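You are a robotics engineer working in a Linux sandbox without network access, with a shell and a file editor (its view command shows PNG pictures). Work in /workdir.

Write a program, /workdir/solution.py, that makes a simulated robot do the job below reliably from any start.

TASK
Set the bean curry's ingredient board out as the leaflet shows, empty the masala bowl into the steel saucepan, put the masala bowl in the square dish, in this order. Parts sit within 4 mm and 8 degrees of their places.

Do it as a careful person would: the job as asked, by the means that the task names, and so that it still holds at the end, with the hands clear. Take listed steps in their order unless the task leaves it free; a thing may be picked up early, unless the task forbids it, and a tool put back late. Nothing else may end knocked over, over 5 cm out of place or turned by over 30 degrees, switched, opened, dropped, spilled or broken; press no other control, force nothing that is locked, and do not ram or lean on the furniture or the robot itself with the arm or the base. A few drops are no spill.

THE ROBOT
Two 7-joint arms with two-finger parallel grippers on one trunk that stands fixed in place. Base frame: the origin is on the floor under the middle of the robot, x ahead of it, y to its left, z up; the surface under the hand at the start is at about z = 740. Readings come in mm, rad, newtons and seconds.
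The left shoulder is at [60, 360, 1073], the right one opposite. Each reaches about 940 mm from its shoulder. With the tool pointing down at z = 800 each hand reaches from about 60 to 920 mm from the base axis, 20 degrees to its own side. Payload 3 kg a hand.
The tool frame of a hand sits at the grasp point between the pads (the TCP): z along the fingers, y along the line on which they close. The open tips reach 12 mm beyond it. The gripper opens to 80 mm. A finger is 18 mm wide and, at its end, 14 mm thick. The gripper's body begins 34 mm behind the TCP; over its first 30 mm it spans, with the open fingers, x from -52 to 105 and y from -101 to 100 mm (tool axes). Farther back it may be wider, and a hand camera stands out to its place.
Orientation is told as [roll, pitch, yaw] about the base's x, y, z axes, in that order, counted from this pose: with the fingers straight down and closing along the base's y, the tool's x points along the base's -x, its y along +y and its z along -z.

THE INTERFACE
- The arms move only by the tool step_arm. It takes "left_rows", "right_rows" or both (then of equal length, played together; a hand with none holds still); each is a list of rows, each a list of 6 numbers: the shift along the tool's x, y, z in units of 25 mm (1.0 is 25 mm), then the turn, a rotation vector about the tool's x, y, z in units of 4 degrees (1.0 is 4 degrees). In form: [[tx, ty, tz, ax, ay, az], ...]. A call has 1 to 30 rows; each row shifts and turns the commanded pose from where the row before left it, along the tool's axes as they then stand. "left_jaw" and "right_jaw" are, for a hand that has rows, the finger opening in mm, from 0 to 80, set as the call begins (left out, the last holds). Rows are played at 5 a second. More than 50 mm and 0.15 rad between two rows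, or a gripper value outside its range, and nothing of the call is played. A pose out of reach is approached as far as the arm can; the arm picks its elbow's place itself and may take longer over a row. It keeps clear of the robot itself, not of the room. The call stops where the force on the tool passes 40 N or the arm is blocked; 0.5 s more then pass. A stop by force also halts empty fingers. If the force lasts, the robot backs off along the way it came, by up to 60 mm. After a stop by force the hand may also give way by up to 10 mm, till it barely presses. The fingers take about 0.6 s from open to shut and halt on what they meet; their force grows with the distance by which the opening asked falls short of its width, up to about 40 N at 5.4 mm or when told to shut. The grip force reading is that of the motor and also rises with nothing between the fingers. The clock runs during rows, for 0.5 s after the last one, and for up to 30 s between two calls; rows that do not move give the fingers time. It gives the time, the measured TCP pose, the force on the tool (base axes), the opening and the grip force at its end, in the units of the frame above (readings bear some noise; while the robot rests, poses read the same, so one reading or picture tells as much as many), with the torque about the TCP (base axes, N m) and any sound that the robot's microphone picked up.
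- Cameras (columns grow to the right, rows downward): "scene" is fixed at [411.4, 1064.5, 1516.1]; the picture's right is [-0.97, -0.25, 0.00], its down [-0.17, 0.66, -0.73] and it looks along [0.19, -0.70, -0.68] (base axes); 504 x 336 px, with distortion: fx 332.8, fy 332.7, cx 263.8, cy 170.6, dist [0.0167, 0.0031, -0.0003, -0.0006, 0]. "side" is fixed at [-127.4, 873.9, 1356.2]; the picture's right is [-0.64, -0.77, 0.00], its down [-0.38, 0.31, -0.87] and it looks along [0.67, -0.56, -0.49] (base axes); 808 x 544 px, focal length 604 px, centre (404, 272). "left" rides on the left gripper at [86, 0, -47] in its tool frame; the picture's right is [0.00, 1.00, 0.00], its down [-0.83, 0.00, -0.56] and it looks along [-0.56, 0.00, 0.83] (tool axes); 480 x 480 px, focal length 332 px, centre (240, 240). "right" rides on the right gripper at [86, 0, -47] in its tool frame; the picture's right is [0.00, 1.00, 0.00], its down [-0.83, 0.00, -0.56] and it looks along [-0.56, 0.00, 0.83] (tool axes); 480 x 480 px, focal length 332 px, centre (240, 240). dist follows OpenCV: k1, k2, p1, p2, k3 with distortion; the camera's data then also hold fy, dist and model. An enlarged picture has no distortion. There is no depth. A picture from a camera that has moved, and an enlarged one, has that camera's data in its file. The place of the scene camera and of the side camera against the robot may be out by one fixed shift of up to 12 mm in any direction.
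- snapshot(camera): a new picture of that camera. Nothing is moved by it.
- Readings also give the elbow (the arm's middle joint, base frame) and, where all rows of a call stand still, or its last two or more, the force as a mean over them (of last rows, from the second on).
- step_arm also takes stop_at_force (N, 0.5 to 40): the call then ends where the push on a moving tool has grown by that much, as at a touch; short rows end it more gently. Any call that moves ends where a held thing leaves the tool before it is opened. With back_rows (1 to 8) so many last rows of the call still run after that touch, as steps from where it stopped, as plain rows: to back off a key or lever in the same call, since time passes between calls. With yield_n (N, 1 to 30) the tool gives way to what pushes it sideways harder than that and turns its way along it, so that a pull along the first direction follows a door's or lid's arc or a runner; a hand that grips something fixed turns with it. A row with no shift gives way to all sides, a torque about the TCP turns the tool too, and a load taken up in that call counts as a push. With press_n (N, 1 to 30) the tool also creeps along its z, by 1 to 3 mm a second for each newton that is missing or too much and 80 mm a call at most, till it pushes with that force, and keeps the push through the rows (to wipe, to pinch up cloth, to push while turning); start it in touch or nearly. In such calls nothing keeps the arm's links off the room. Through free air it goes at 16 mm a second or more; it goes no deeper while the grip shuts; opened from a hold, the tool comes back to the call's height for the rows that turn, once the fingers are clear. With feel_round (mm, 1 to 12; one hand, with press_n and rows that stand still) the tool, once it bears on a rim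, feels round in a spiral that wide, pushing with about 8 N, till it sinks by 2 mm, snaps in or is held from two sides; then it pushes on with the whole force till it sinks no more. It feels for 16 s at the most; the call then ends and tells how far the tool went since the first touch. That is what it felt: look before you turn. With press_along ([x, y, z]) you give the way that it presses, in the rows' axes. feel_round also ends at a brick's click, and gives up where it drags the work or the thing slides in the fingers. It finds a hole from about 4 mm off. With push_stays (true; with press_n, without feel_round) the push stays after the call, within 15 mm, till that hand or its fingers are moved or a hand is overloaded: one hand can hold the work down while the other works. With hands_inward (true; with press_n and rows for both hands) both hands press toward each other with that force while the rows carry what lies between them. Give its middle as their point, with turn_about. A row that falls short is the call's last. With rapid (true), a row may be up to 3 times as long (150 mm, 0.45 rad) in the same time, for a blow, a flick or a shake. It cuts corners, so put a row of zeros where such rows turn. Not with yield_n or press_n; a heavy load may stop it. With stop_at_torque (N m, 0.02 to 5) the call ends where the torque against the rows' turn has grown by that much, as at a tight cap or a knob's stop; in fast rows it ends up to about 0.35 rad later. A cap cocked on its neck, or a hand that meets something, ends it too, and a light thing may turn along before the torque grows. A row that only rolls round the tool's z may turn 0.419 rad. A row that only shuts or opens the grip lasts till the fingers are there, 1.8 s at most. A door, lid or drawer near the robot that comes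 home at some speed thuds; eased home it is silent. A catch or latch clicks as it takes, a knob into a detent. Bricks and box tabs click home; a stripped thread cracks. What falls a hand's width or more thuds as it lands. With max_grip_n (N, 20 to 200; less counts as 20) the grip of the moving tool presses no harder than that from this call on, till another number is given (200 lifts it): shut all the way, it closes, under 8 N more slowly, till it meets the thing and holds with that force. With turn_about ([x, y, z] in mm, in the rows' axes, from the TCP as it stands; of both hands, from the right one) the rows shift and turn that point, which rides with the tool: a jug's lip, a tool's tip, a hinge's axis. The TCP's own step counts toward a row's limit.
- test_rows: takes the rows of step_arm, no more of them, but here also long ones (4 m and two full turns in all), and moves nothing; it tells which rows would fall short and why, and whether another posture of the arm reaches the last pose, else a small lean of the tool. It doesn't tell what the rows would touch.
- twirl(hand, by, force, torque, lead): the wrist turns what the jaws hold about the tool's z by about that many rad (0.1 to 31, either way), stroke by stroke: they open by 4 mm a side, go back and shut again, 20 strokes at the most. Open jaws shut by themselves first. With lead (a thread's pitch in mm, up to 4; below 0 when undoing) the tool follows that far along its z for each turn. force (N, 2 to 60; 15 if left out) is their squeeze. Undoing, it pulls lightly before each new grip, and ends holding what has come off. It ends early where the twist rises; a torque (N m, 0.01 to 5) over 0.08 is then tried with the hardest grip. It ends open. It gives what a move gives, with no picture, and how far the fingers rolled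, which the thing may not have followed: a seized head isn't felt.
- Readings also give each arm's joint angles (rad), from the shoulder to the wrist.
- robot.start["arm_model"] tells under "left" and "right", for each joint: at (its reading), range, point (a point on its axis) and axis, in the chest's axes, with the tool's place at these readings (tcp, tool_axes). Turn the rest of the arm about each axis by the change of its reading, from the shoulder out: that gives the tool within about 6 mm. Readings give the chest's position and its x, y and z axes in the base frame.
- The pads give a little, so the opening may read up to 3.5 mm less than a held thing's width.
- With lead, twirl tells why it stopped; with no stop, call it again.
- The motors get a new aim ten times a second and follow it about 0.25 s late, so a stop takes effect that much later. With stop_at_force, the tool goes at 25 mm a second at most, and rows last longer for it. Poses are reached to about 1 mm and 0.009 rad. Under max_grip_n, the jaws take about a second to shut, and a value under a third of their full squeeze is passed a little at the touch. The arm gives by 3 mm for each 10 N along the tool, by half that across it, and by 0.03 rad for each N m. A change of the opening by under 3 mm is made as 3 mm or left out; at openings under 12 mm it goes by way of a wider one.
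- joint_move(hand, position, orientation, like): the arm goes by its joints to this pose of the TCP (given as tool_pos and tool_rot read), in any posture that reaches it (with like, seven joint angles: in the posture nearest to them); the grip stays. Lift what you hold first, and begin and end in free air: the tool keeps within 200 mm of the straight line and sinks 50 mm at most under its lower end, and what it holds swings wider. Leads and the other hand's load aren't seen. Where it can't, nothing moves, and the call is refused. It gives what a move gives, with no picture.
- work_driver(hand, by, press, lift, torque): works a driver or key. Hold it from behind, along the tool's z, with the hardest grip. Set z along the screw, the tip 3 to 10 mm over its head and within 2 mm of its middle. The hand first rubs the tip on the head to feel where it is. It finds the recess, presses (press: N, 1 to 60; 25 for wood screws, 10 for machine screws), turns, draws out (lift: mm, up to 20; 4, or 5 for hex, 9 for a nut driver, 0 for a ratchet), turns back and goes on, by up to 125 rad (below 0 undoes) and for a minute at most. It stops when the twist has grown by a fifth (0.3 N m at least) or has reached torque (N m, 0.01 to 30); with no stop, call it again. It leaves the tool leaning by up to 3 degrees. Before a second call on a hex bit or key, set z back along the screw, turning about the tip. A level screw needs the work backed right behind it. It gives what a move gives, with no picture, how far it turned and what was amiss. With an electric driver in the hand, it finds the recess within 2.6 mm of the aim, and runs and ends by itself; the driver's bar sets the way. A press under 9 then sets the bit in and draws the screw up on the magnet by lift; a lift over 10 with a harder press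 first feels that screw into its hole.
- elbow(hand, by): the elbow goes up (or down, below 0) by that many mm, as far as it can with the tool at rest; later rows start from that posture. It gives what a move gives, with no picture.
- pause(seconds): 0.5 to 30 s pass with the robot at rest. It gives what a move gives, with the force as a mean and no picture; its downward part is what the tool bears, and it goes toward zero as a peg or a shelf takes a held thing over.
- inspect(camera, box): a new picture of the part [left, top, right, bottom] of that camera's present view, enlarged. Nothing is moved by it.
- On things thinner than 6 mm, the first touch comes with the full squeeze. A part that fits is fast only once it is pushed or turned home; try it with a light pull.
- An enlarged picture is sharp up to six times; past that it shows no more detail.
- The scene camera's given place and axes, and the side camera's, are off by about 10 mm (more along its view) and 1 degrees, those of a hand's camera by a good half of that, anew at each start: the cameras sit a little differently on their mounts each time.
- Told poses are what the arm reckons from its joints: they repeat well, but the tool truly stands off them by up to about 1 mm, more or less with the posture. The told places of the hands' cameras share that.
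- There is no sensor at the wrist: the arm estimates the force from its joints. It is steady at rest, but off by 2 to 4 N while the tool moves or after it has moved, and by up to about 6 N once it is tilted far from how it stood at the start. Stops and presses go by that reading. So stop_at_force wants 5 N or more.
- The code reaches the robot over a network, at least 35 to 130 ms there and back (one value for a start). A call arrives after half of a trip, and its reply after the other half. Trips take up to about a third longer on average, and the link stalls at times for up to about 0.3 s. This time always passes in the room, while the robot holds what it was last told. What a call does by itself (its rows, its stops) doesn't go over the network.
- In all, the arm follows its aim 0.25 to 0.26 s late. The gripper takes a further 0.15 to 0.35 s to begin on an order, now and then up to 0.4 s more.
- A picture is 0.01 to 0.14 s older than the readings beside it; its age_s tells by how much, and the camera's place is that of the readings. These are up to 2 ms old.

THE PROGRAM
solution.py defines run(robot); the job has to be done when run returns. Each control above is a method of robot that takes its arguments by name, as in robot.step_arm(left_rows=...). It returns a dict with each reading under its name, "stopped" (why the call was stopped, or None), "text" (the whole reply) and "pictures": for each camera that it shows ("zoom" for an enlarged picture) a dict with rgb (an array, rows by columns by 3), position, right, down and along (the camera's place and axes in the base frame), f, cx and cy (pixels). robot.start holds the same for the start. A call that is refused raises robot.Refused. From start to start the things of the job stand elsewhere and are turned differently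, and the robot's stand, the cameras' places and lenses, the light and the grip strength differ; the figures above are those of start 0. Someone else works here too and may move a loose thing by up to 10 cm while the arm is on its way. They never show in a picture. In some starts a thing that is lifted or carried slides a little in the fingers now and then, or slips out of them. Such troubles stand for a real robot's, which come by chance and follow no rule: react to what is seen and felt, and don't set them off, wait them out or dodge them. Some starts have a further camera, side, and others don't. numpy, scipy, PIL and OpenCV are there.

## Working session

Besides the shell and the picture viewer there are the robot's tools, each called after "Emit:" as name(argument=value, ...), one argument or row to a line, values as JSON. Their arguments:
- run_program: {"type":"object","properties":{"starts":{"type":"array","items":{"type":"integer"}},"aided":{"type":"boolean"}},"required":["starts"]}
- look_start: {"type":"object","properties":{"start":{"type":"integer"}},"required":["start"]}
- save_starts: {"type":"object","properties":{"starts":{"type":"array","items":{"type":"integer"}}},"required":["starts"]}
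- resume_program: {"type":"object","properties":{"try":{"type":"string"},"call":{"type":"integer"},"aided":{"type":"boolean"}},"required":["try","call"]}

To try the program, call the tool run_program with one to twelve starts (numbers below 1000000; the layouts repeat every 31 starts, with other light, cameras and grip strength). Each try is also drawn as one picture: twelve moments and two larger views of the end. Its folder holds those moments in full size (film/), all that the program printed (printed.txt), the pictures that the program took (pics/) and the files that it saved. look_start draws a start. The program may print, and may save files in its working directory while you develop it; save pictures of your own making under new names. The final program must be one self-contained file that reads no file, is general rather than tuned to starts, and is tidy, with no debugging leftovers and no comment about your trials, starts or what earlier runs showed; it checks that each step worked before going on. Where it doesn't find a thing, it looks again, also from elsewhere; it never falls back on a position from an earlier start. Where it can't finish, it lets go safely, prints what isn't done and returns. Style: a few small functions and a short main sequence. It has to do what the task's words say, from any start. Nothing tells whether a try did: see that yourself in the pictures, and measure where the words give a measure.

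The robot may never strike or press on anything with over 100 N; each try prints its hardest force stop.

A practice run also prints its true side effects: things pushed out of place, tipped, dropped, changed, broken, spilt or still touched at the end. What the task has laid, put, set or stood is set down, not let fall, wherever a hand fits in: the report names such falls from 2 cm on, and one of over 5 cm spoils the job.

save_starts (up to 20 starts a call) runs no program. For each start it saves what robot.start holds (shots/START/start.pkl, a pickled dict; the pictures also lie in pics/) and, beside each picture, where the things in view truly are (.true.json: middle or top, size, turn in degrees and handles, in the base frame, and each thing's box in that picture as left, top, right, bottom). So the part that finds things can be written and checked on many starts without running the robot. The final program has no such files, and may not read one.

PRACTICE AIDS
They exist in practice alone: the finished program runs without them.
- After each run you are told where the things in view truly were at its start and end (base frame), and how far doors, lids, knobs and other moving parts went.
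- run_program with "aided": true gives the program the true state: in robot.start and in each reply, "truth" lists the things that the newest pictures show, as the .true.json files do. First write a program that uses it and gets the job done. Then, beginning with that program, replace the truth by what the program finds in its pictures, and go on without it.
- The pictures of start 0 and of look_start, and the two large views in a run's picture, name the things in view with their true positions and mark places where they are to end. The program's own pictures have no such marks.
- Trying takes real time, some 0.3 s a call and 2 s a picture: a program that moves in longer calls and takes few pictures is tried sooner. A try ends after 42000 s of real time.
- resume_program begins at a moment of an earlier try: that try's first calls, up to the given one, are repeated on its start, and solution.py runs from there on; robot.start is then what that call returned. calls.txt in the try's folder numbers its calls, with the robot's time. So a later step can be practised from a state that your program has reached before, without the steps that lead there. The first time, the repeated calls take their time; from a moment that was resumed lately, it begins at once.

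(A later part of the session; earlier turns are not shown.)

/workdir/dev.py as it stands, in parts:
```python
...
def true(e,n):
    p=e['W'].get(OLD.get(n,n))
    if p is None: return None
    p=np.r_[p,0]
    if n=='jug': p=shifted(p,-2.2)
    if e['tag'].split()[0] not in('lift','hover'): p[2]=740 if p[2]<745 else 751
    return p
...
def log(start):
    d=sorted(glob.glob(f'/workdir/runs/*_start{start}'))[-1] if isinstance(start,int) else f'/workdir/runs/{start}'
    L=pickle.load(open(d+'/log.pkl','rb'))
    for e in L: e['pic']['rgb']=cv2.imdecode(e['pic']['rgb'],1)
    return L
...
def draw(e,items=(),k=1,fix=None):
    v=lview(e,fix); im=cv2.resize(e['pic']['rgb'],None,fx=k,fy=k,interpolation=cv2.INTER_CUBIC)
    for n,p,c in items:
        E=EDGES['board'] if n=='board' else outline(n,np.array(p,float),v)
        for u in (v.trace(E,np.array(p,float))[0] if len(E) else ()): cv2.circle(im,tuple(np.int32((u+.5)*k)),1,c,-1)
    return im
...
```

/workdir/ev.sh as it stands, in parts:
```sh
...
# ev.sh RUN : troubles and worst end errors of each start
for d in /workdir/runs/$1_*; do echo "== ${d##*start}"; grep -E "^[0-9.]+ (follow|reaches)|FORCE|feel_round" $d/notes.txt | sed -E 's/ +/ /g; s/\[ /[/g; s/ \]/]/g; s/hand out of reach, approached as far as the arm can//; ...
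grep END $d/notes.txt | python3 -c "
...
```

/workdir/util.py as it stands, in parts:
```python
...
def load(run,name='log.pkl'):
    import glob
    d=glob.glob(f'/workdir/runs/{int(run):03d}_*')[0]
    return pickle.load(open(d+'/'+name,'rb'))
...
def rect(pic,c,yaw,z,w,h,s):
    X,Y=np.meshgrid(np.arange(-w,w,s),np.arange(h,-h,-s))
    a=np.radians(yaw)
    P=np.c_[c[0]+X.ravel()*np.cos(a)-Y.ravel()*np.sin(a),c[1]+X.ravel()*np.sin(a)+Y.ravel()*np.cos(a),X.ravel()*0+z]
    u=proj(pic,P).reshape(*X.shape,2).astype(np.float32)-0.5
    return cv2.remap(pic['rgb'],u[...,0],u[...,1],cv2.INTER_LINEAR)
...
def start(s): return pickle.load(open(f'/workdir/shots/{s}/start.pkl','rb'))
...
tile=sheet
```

```bash
cd /workdir; for s in 108 109 111; do echo == $s; grep -E "TIPPED|GAVE|sight " runs/018_start$s/notes.txt | sed -E 's/ +/ /g; s/\[ /[/g; s/ \]/]/g; s/ d .*//' | awk '/TIPPED/{p=1} p' | grep -vE "T \[[^]]* 0\.\]$|T \[[^]]* 0\.[0-9]\]$" | cut -c1-130; done
```

```text
== 108
140.3 TIPPED pepper
144.4 sight 18 pepper [786.6 606.8 760.5 274.2 90.] T [693. 517. 760. -69. 91.]
149.9 sight 19 pepper [642.3 497.5 760.5 380.4 90.] T [693. 517. 760. -69. 91.]
160.7 sight 20 pepper [641.3 497. 760.5 381.5 90.] T [693. 517. 760. -69. 91.]
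175.4 sight 21 pepper [641. 497.3 760.5 381. 90.] T [693. 517. 760. -69. 91.]
197.2 sight 22 pepper [593.2 498.4 760.5 85.9 90.] T [598. 553. 760. -4. 91.]
203.8 sight 23 pepper [593.5 498.2 760.5 86.1 90.] T [598. 553. 760. -4. 91.]
293.9 TIPPED oil
298.8 sight 31 oil [702.9 257.4 760. 399. 90.] T [746. 293. 760. 128. 90.]
305.1 sight 32 oil [702.3 257.9 760. 398.8 90.] T [746. 293. 760. 128. 90.]
323.2 sight 33 oil [702.1 257.5 760. 398.7 90.] T [746. 293. 760. 128. 90.]
344.9 sight 34 oil [642.2 460.4 760. 449.5 90.] T [643. 517. 760. 178. 90.]
358.4 sight 35 oil [632.7 510.5 760. 107.5 90.] T [616. 565. 760. 18. 90.]
364.5 sight 36 oil [632.1 511. 760. 107.3 90.] T [616. 565. 760. 18. 90.]
369.4 sight 37 oil [633.2 511.2 760. 107.8 90.] T [616. 565. 760. 18. 90.]
382.7 sight 38 oil [633.7 510.7 760. 108. 90.] T [616. 565. 760. 18. 90.]
479.9 TIPPED jug
486.4 sight 47 jug None T [702.4 -108. 776. -65. 88.]
490.5 sight 48 jug None T [702.4 -108. 776. -65. 88.]
500.4 sight 49 jug None T [702.4 -108. 776. -65. 88.]
509.6 sight 50 jug None T [702.4 -108. 776. -65. 88.]
513.9 sight 51 jug None T [702.4 -108. 776. -65. 88.]
524.0 sight 52 jug None T [702.4 -108. 776. -65. 88.]
534.6 sight 53 jug None T [702.4 -108. 776. -65. 88.]
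538.8 sight 54 jug None T [702.4 -108. 776. -65. 88.]
548.6 sight 55 jug None T [702.4 -108. 776. -65. 88.]
557.8 sight 56 jug None T [702.4 -108. 776. -65. 88.]
562.3 sight 57 jug None T [702.4 -108. 776. -65. 88.]
572.2 sight 58 jug None T [702.4 -108. 776. -65. 88.]
583.0 sight 59 jug None T [702.4 -108. 776. -65. 88.]
587.6 sight 60 jug None T [702.4 -108. 776. -65. 88.]
597.6 sight 61 jug None T [702.4 -108. 776. -65. 88.]
606.8 sight 62 jug None T [702.4 -108. 776. -65. 88.]
611.1 sight 63 jug [819.3 -207.1 768. 520.7 90.] T [702.4 -108. 776. -65. 88.]
620.8 sight 64 jug [724.9 -98.3 786. 93.8 90.] T [702.4 -108. 776. -65. 88.]
623.4 GAVE UP ('jug',)
657.8 TIPPED salt
662.5 sight 67 salt [692.8 375.5 759.5 33.5 90.] T [722. 393. 759. -54. 91.]
669.0 sight 68 salt [694.1 373. 759.5 36.7 90.] T [722. 393. 759. -54. 91.]
679.6 sight 69 salt [690.3 375.4 759.5 31.3 90.] T [722. 393. 759. -54. 91.]
765.1 TIPPED butter beans
829.7 TIPPED chickpeas
834.4 sight 85 chickpeas None T [739. 227. 785. -53. 85.]
841.5 sight 86 chickpeas None T [739. 227. 785. -53. 85.]
848.5 sight 87 chickpeas None T [739. 227. 785. -53. 85.]
852.4 sight 88 chickpeas None T [739. 227. 785. -53. 85.]
859.4 sight 89 chickpeas None T [739. 227. 785. -53. 85.]
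866.4 sight 90 chickpeas None T [739. 227. 785. -53. 85.]
871.9 sight 91 chickpeas None T [739. 227. 785. -53. 85.]
875.8 sight 92 chickpeas [721.8 214.6 787. 392.5 90.] T [739. 227. 785. -53. 85.]
880.0 sight 93 chickpeas None T [739. 227. 785. -53. 85.]
884.3 sight 94 chickpeas [769.2 190.6 769. 492.8 90.] T [739. 227. 785. -53. 85.]
909.4 sight 95 chickpeas [759.1 202.4 769. 486.7 90.] T [739. 227. 785. -53. 85.]
934.6 GAVE UP ('chickpeas',)
964.3 TIPPED baked beans
== 109
142.9 TIPPED pepper
145.8 sight 18 pepper None T [749. 7. 20. 79. 91.]
153.3 sight 19 pepper None T [749. 7. 20. 79. 91.]
161.2 sight 20 pepper None T [749. 7. 20. 79. 91.]
166.8 sight 21 pepper None T [749. 7. 20. 79. 91.]
174.0 sight 22 pepper None T [749. 7. 20. 79. 91.]
181.9 sight 23 pepper None T [749. 7. 20. 79. 91.]
189.5 sight 24 pepper None T [749. 7. 20. 79. 91.]
209.7 sight 25 pepper None T [749. 7. 20. 79. 91.]
230.8 sight 26 pepper None T [749. 7. 20. 79. 91.]
236.4 sight 27 pepper None T [749. 7. 20. 79. 91.]
243.1 sight 28 pepper None T [749. 7. 20. 79. 91.]
250.9 sight 29 pepper None T [749. 7. 20. 79. 91.]
258.5 sight 30 pepper None T [749. 7. 20. 79. 91.]
278.0 sight 31 pepper None T [749. 7. 20. 79. 91.]
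285.9 sight 32 pepper None T [749. 7. 20. 79. 91.]
291.7 sight 33 pepper None T [749. 7. 20. 79. 91.]
298.6 sight 34 pepper None T [749. 7. 20. 79. 91.]
306.4 sight 35 pepper None T [749. 7. 20. 79. 91.]
310.2 GAVE UP ('pepper',)
356.3 TIPPED oil
360.2 sight 38 oil [755.7 395.5 760. 290.8 90.] T [774. 343. 760. -162. 90.]
367.8 sight 39 oil None T [774. 343. 760. -162. 90.]
377.1 sight 40 oil None T [774. 343. 760. -162. 90.]
382.7 sight 41 oil None T [774. 343. 760. -162. 90.]
390.0 sight 42 oil None T [774. 343. 760. -162. 90.]
398.5 sight 43 oil None T [774. 343. 760. -162. 90.]
405.8 sight 44 oil None T [774. 343. 760. -162. 90.]
413.2 sight 45 oil [755.3 396.2 760. 290.6 90.] T [774. 343. 760. -162. 90.]
422.2 sight 46 oil None T [774. 343. 760. -162. 90.]
428.9 sight 47 oil None T [774. 343. 760. -162. 90.]
436.5 sight 48 oil None T [774. 343. 760. -162. 90.]
445.8 sight 49 oil None T [774. 343. 760. -162. 90.]
451.4 sight 50 oil None T [774. 343. 760. -162. 90.]
458.9 sight 51 oil None T [774. 343. 760. -162. 90.]
467.5 sight 52 oil None T [774. 343. 760. -162. 90.]
470.8 GAVE UP ('oil',)
502.7 TIPPED jug
512.4 sight 56 jug None T [868.2 58. 764. -27. 88.]
520.6 sight 57 jug None T [868.2 58. 764. -27. 88.]
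529.0 sight 58 jug None T [868.2 58. 764. -27. 88.]
533.8 sight 59 jug None T [868.2 58. 764. -27. 88.]
539.4 sight 60 jug None T [868.2 58. 764. -27. 88.]
544.8 sight 61 jug None T [868.2 58. 764. -27. 88.]
551.7 sight 62 jug None T [868.2 58. 764. -27. 88.]
557.3 sight 63 jug None T [868.2 58. 764. -27. 88.]
562.7 sight 64 jug None T [868.2 58. 764. -27. 88.]
567.5 sight 65 jug None T [868.2 58. 764. -27. 88.]
573.1 sight 66 jug None T [868.2 58. 764. -27. 88.]
578.3 sight 67 jug None T [868.2 58. 764. -27. 88.]
584.9 sight 68 jug None T [868.2 58. 764. -27. 88.]
590.5 sight 69 jug None T [868.2 58. 764. -27. 88.]
595.9 sight 70 jug None T [868.2 58. 764. -27. 88.]
600.8 sight 71 jug None T [868.2 58. 764. -27. 88.]
606.5 sight 72 jug None T [868.2 58. 764. -27. 88.]
612.0 sight 73 jug None T [868.2 58. 764. -27. 88.]
615.7 GAVE UP ('jug',)
645.1 TIPPED salt
650.6 sight 76 salt [710.1 351.8 740. 0. 0.] T [715. 356. 759. -72. 91.]
650.6 sight 76 oil None T [851. 366. 760. 16. 90.]
659.3 sight 77 salt [685. 342.2 759.5 23.7 90.] T [715. 356. 759. -72. 91.]
667.0 sight 78 salt [709.6 352.7 740. 0. 0.] T [715. 356. 759. -72. 91.]
667.0 sight 78 oil None T [851. 366. 760. 16. 90.]
680.5 sight 79 salt None T [715. 356. 759. -72. 91.]
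686.6 sight 80 salt [709.3 352.4 740. 0. 0.] T [715. 356. 759. -72. 91.]
686.6 sight 80 oil None T [851. 366. 760. 16. 90.]
693.8 sight 81 salt None T [715. 356. 759. -72. 91.]
696.1 GAVE UP ('salt',)
725.6 TIPPED butter beans
799.5 TIPPED chickpeas
871.2 TIPPED baked beans
973.5 GAVE UP ('baked beans',)
== 111
139.0 TIPPED pepper
141.9 sight 18 pepper [752.8 159.3 760.5 202.6 90.] T [702. 138. 760. 112. 91.]
149.8 sight 19 pepper [752.7 160. 760.5 202.8 90.] T [702. 138. 760. 112. 91.]
230.3 TIPPED oil
233.5 sight 27 oil [750.5 171.6 760. 409.4 90.] T [787. 215. 760. 139. 90.]
239.1 sight 28 oil [751.6 170.8 760. 410.6 90.] T [787. 215. 760. 139. 90.]
260.2 sight 29 oil [790.8 219.3 760. 229.2 90.] T [787. 215. 760. 139. 90.]
270.5 sight 30 oil [750. 172.5 760. 408.9 90.] T [787. 215. 760. 139. 90.]
294.6 sight 31 oil [791.1 219.4 760. 229.5 90.] T [787. 215. 760. 139. 90.]
304.6 sight 32 oil [749.8 172.5 760. 409. 90.] T [787. 215. 760. 139. 90.]
325.4 sight 33 oil [751. 172.1 760. 409.8 90.] T [787. 215. 760. 139. 90.]
346.4 sight 34 oil [682. 145.8 760. 66.9 90.] T [704. 198. 760. 156. 90.]
356.0 sight 35 oil [681. 145.8 760. 66.5 90.] T [704. 198. 760. 156. 90.]
451.1 TIPPED jug
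458.1 sight 44 jug None T [641. 66.6 777. 2. 82.]
465.2 sight 45 jug [616.9 72.6 786. 91.4 90.] T [641. 66.6 777. 2. 82.]
473.1 sight 46 jug [621.1 72.2 786. 91.8 90.] T [641. 66.6 777. 2. 82.]
506.4 sight 47 jug [615.3 130. 786. 91.5 90.] T [641. 66.6 777. 2. 82.]
513.3 sight 48 jug None T [641. 66.6 777. 2. 82.]
521.3 sight 49 jug None T [641. 66.6 777. 2. 82.]
526.5 sight 50 jug None T [641. 66.6 777. 2. 82.]
534.0 sight 51 jug None T [641. 66.6 777. 2. 82.]
542.6 sight 52 jug None T [641. 66.6 777. 2. 82.]
549.6 sight 53 jug None T [641. 66.6 777. 2. 82.]
557.1 sight 54 jug None T [641. 66.6 777. 2. 82.]
565.8 sight 55 jug None T [641. 66.6 777. 2. 82.]
571.0 sight 56 jug None T [641. 66.6 777. 2. 82.]
578.5 sight 57 jug None T [641. 66.6 777. 2. 82.]
587.0 sight 58 jug None T [641. 66.6 777. 2. 82.]
590.3 GAVE UP ('jug',)
619.7 TIPPED salt
626.1 sight 61 salt [699.5 417. 740. 0. 0.] T [694. 415. 759. 108. 91.]
630.5 sight 62 salt [725.7 424.4 759.5 198.7 90.] T [694. 415. 759. 108. 91.]
637.1 sight 63 salt [699.7 416.6 740. 0. 0.] T [694. 415. 759. 108. 91.]
642.7 sight 64 salt [726.6 424.5 759.5 198.6 90.] T [694. 415. 759. 108. 91.]
650.5 sight 65 salt [708.3 420.2 740. 0. 0.] T [694. 415. 759. 108. 91.]
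655.1 sight 66 salt [727.1 424.2 759.5 198.9 90.] T [694. 415. 759. 108. 91.]
657.9 GAVE UP ('salt',)
687.4 TIPPED butter beans
727.5 sight 74 jug [696.5 67.1 768. 548.7 90.] T [641. 66.6 777. 2. 82.]
754.4 TIPPED chickpeas
819.1 TIPPED baked beans
```

```bash
cd /workdir; cat > t1.py <<'EOF'
from dev import *
ims=[]
for run,idx in (('018_start108',(47,48,85,87)),('018_start109',(39,56,57,76)),('018_start111',(29,44,48,61))):
    L=log(run)
    for i in idx: ims.append(cv2.resize(L[i]['pic']['rgb'],(400,400)))
tile(ims,4,'a')
EOF
python3 t1.py
```

```text
(no output)
```

View /workdir/v/a.png

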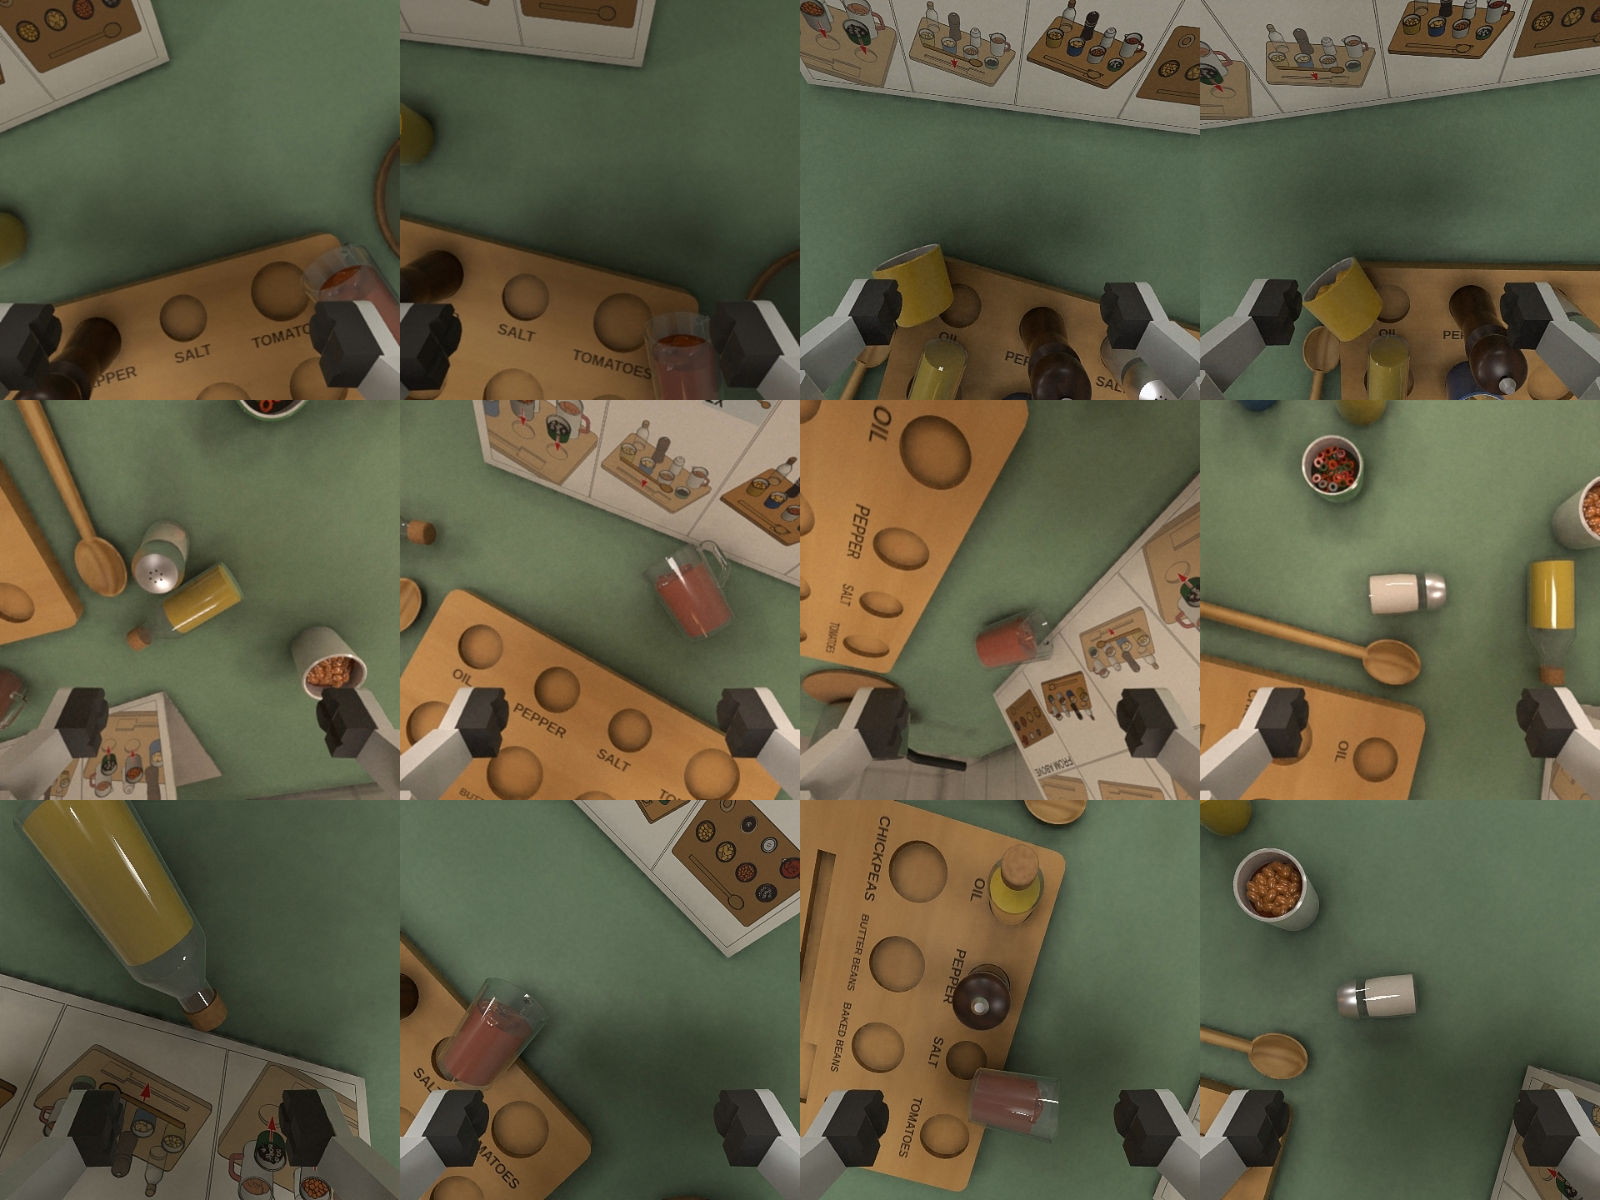

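```bash
cd /workdir; cat > lie_data.py <<'EOF'
from dev import *
LABELS=[('018_start108','pepper',range(18,22),[641.3,497,760.5,21,90]),('018_start108','pepper',(22,23),[593.3,498.3,760.5,86,90]),
('018_start108','oil',(31,32,33),[702.4,257.6,760,38.8,90]),('018_start108','oil',(34,),[642.2,460.4,760,89.5,90]),('018_start108','oil',(35,36,37,38),[633,511,760,107.7,90]),
('018_start108','jug',(47,48,49,63,64),[724.9,-98.3,786,180,90]),('018_start108','salt',(67,68,69),[692.8,375.5,759.5,33.5,90]),('018_start108','chickpeas',(85,86,87,92,93,94,95),[721.8,214.6,787,32.5,90]),
('018_start109','oil',(38,39,40,41,45,46),[755.5,396,760,290.7,90]),('018_start109','jug',(56,57,58,59),[835,45,768,20,90]),('018_start109','salt',range(76,82),[685,342.2,759.5,23.7,90]),
('018_start111','pepper',(18,19),[752.7,159.6,760.5,202.7,90]),('018_start111','oil',range(27,34),[750.5,172,760,49.4,90]),('018_start111','oil',(34,35),[681.5,145.8,760,66.7,90]),
('018_start111','jug',(44,45,46),[617,72.6,786,91.4,90]),('018_start111','jug',(47,48,49),[615.3,130,786,91.5,90]),('018_start111','salt',range(61,67),[726.5,424.4,759.5,198.7,90]),
('017_start107','baked beans',(59,60,104,105),None),('013_start90','jug',(29,30,31,32),None)]
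_L={}
def cases(only=None):
    for run,n,idx,p in LABELS:
        if only and n not in only: continue
        L=_L.setdefault(run,None) or log(run); _L[run]=L
        for i in idx: yield run,n,i,L[i],None if p is None else np.array(p,float)
EOF
cat > t1.py <<'EOF'
from lie_data import *
ims=[]
for run,n,i,e,p in cases(('jug','chickpeas','baked beans')):
    if (run[-3:],i) in (('108',48),('108',49),('108',63),('108',64),('108',86),('108',92),('109',56),('109',58),('111',45),('107',59),('107',105),('t90',29)):
        im=draw(e,[(n,p,(255,0,0))] if p is not None else []); cv2.putText(im,f'{run[-3:]} {i}',(5,20),0,.7,(255,255,0),2); ims.append(cv2.resize(im,(400,400))); print(run,i,e['world'][n],e.get('truth',{}).get(n))
tile(ims,4,'a')
EOF
python3 t1.py
```

```text
018_start108 48 [817.79  -7.65 740.   255.     0.  ] [ 702.35 -108.03  776.    -65.     88.  ]
018_start108 49 [817.79  -7.65 740.   255.     0.  ] [ 702.35 -108.03  776.    -65.     88.  ]
018_start108 63 [817.79  -7.65 740.   255.     0.  ] [ 702.35 -108.03  776.    -65.     88.  ]
018_start108 64 [ 819.29 -207.06  768.    520.74   90.  ] [ 702.35 -108.03  776.    -65.     88.  ]
018_start108 86 [828.41 175.82 740.     0.     0.  ] [739. 227. 785. -53.  85.]
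018_start108 92 [828.41 175.82 740.     0.     0.  ] [739. 227. 785. -53.  85.]
018_start109 56 [824.23 116.35 740.    86.5    0.  ] [868.2   57.99 764.   -27.    88.  ]
018_start109 58 [824.23 116.35 740.    86.5    0.  ] [868.2   57.99 764.   -27.    88.  ]
018_start111 45 [734.05  27.68 740.     7.     0.  ] [641.01  66.62 777.     2.    82.  ]
017_start107 59 [854.38 209.51 740.     0.     0.  ] [850. 120. 767.   8.  85.]
017_start107 105 [858.86 175.43 769.   351.74  90.  ] [850. 120. 767.   8.  85.]
013_start90 29 [834.43 -13.43 740.    90.     0.  ] None
```

View /workdir/v/a.png

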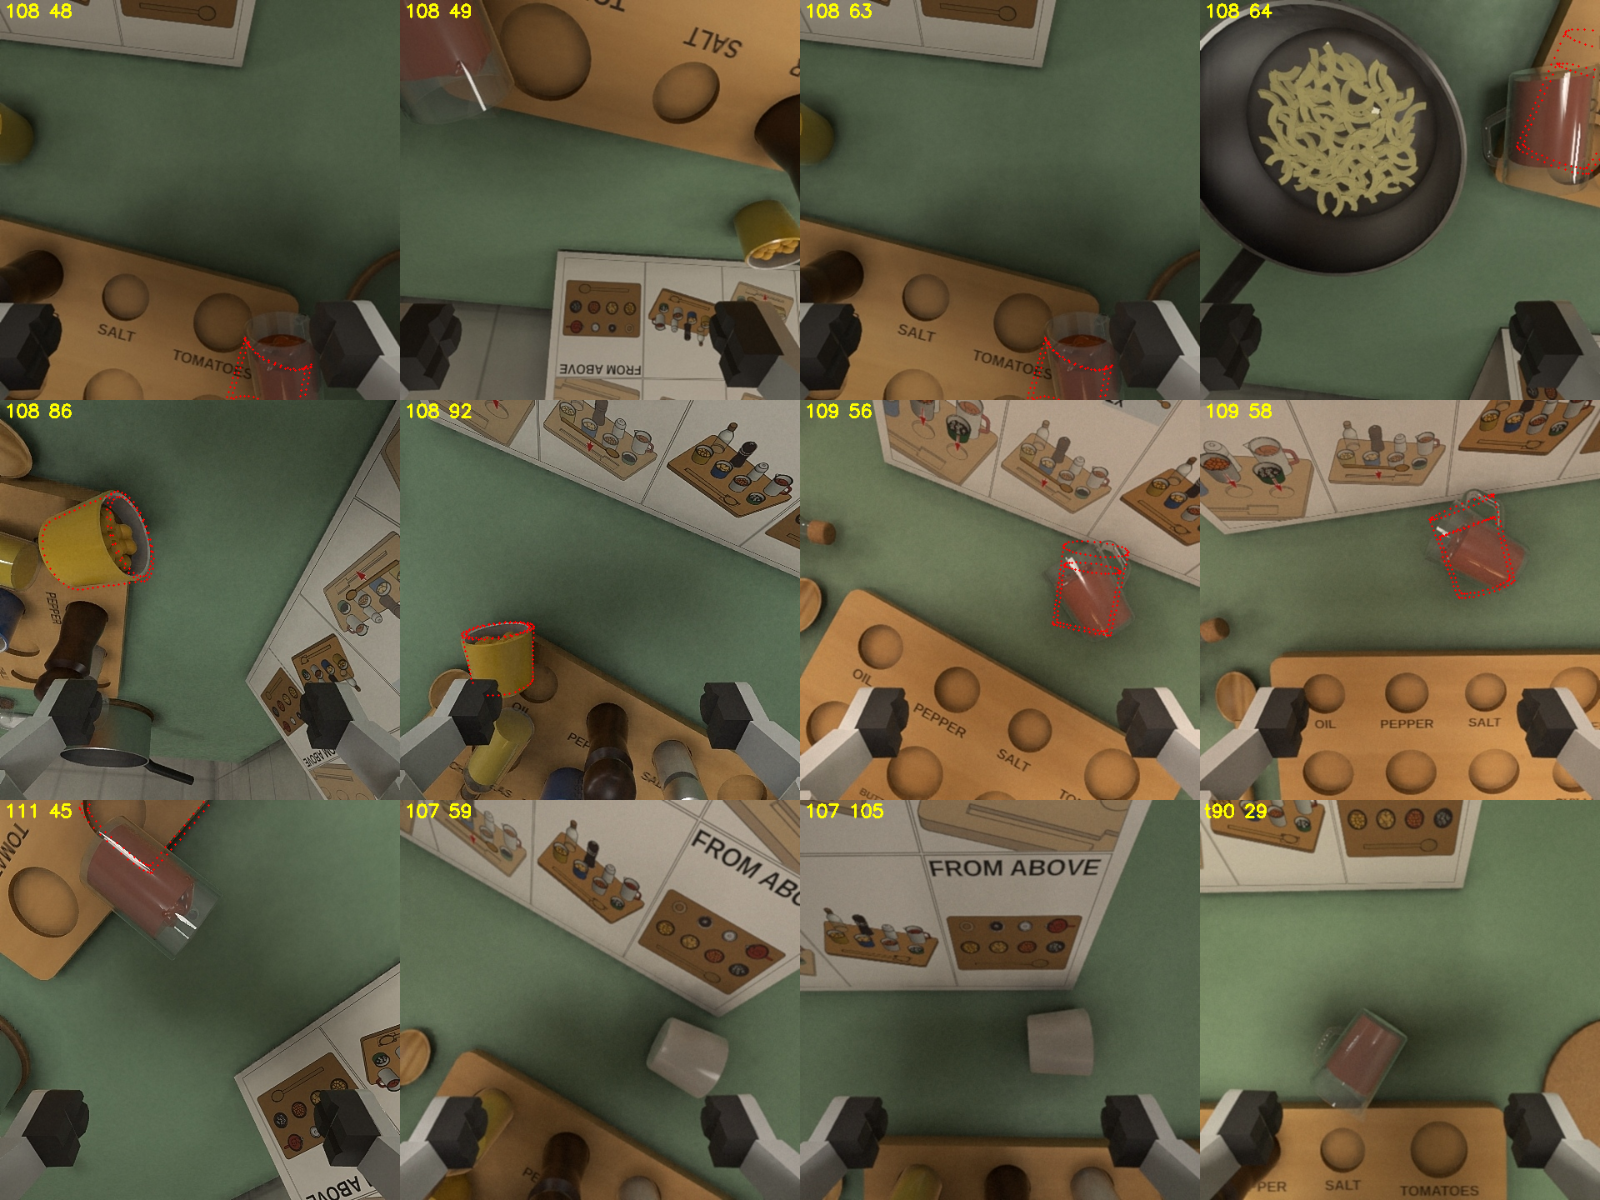

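```bash
cd /workdir; cat util.py | head -40; python3 - <<'EOF'
import json,glob,collections
c=collections.defaultdict(list)
for s in range(31):
    seen={}
    for f in glob.glob(f'/workdir/shots/{s}/**/*.true.json',recursive=True):
        T=json.load(open(f)); T=T.get('things',T) if isinstance(T,dict) else T
        for a in T: seen[a['name']]=a
    for n,a in seen.items(): c[n].append((s,a))
for n,v in c.items(): print(n,len(v),v[0][1].get('size'),v[0][1].get('centre',v[0][1].get('top')))
EOF
```

```text
import pickle,cv2,numpy as np,json
def load(run,name='log.pkl'):
    import glob
    d=glob.glob(f'/workdir/runs/{int(run):03d}_*')[0]
    return pickle.load(open(d+'/'+name,'rb'))
def sheet(ims,cols,name,size=None):
    ims=[cv2.resize(i,size,interpolation=cv2.INTER_AREA) if size else i for i in ims]
    while len(ims)%cols: ims.append(ims[0]*0)
    cv2.imwrite('/workdir/v/'+name+'.png',np.vstack([np.hstack(ims[i:i+cols]) for i in range(0,len(ims),cols)])[:,:,::-1])
def proj(pic,P):
    d=np.atleast_2d(P)-pic['position']; z=d@pic['along']
    return np.c_[pic['cx']+pic['f']*(d@pic['right'])/z,pic['cy']+pic['f']*(d@pic['down'])/z]
def rect(pic,c,yaw,z,w,h,s):
    X,Y=np.meshgrid(np.arange(-w,w,s),np.arange(h,-h,-s))
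    a=np.radians(yaw)
    P=np.c_[c[0]+X.ravel()*np.cos(a)-Y.ravel()*np.sin(a),c[1]+X.ravel()*np.sin(a)+Y.ravel()*np.cos(a),X.ravel()*0+z]
    u=proj(pic,P).reshape(*X.shape,2).astype(np.float32)-0.5
    return cv2.remap(pic['rgb'],u[...,0],u[...,1],cv2.INTER_LINEAR)
def truth(s):
    seen={}
    for c in ['scene','side','left','right']:
        try:
            for a in json.load(open(f'/workdir/shots/{s}/pics/000_{c}.true.json'))['things']: seen[a['name']]=a
        except FileNotFoundError: pass
    return seen
def start(s): return pickle.load(open(f'/workdir/shots/{s}/start.pkl','rb'))
def data(name,*tags):
    with open(f'/workdir/data/{name}.pkl','rb') as f:
        while True:
            try: e=pickle.load(f)
            except EOFError: return
            if not tags or e['tag'].split()[0] in tags: yield e
tile=sheet
ingredient board 31 [360.0, 244.0, 18.0] [568.0, 249.0, 749.0]
curry spoon 31 [240.0, 42.0, 14.0] [417.0, 578.0, 747.0]
oil cruet 31 [40.0, 40.0, 114.0] [758.0, 377.0, 797.0]
pepper grinder 31 [41.0, 41.0, 111.0] [775.0, 276.0, 795.0]
salt cellar 31 [39.0, 39.0, 72.0] [790.0, 546.0, 776.0]
tomato jug 31 [78.0, 56.0, 75.0] [797.0, 142.0, 778.0]
chickpea pot 31 [58.0, 58.0, 50.0] [508.0, 506.0, 765.0]
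butter bean pot 31 [58.0, 58.0, 50.0] [542.0, 609.0, 765.0]
baked bean pot 31 [58.0, 58.0, 50.0] [648.0, 618.0, 765.0]
chilli dish 31 [56.0, 56.0, 30.0] [757.0, 471.0, 755.0]
masala bowl 31 [58.0, 57.0, 35.0] [654.0, -31.0, 757.0]
steel saucepan 31 [292.0, 162.0, 95.0] [733.0, -226.0, 795.0]
saucer 31 [92.0, 92.0] [477.0, -164.0, 744.0]
cork mat 18 [160.0, 160.0, 8.0] [652.0, -308.0, 744.0]
leaflet 1 [420.0, 193.0, 265.0] [971.0, 131.0, 873.0]
square dish 9 [100.0, 100.0, 12.0] [520.0, -258.0, 746.0]
```

```bash
cd /workdir; cat > t1.py <<'EOF'
from dev import *
ims=[]
for s in range(31):
    S=start(s); pic=S['pictures']['scene']
    im=rect(pic,(650,100),-90,740,800,420,2.6); cv2.putText(im,str(s),(5,20),0,.7,(255,255,0),2); ims.append(im)
tile(ims[:16],3,'a'); tile(ims[16:],3,'b')
EOF
python3 t1.py
```

```text
(no output)
```

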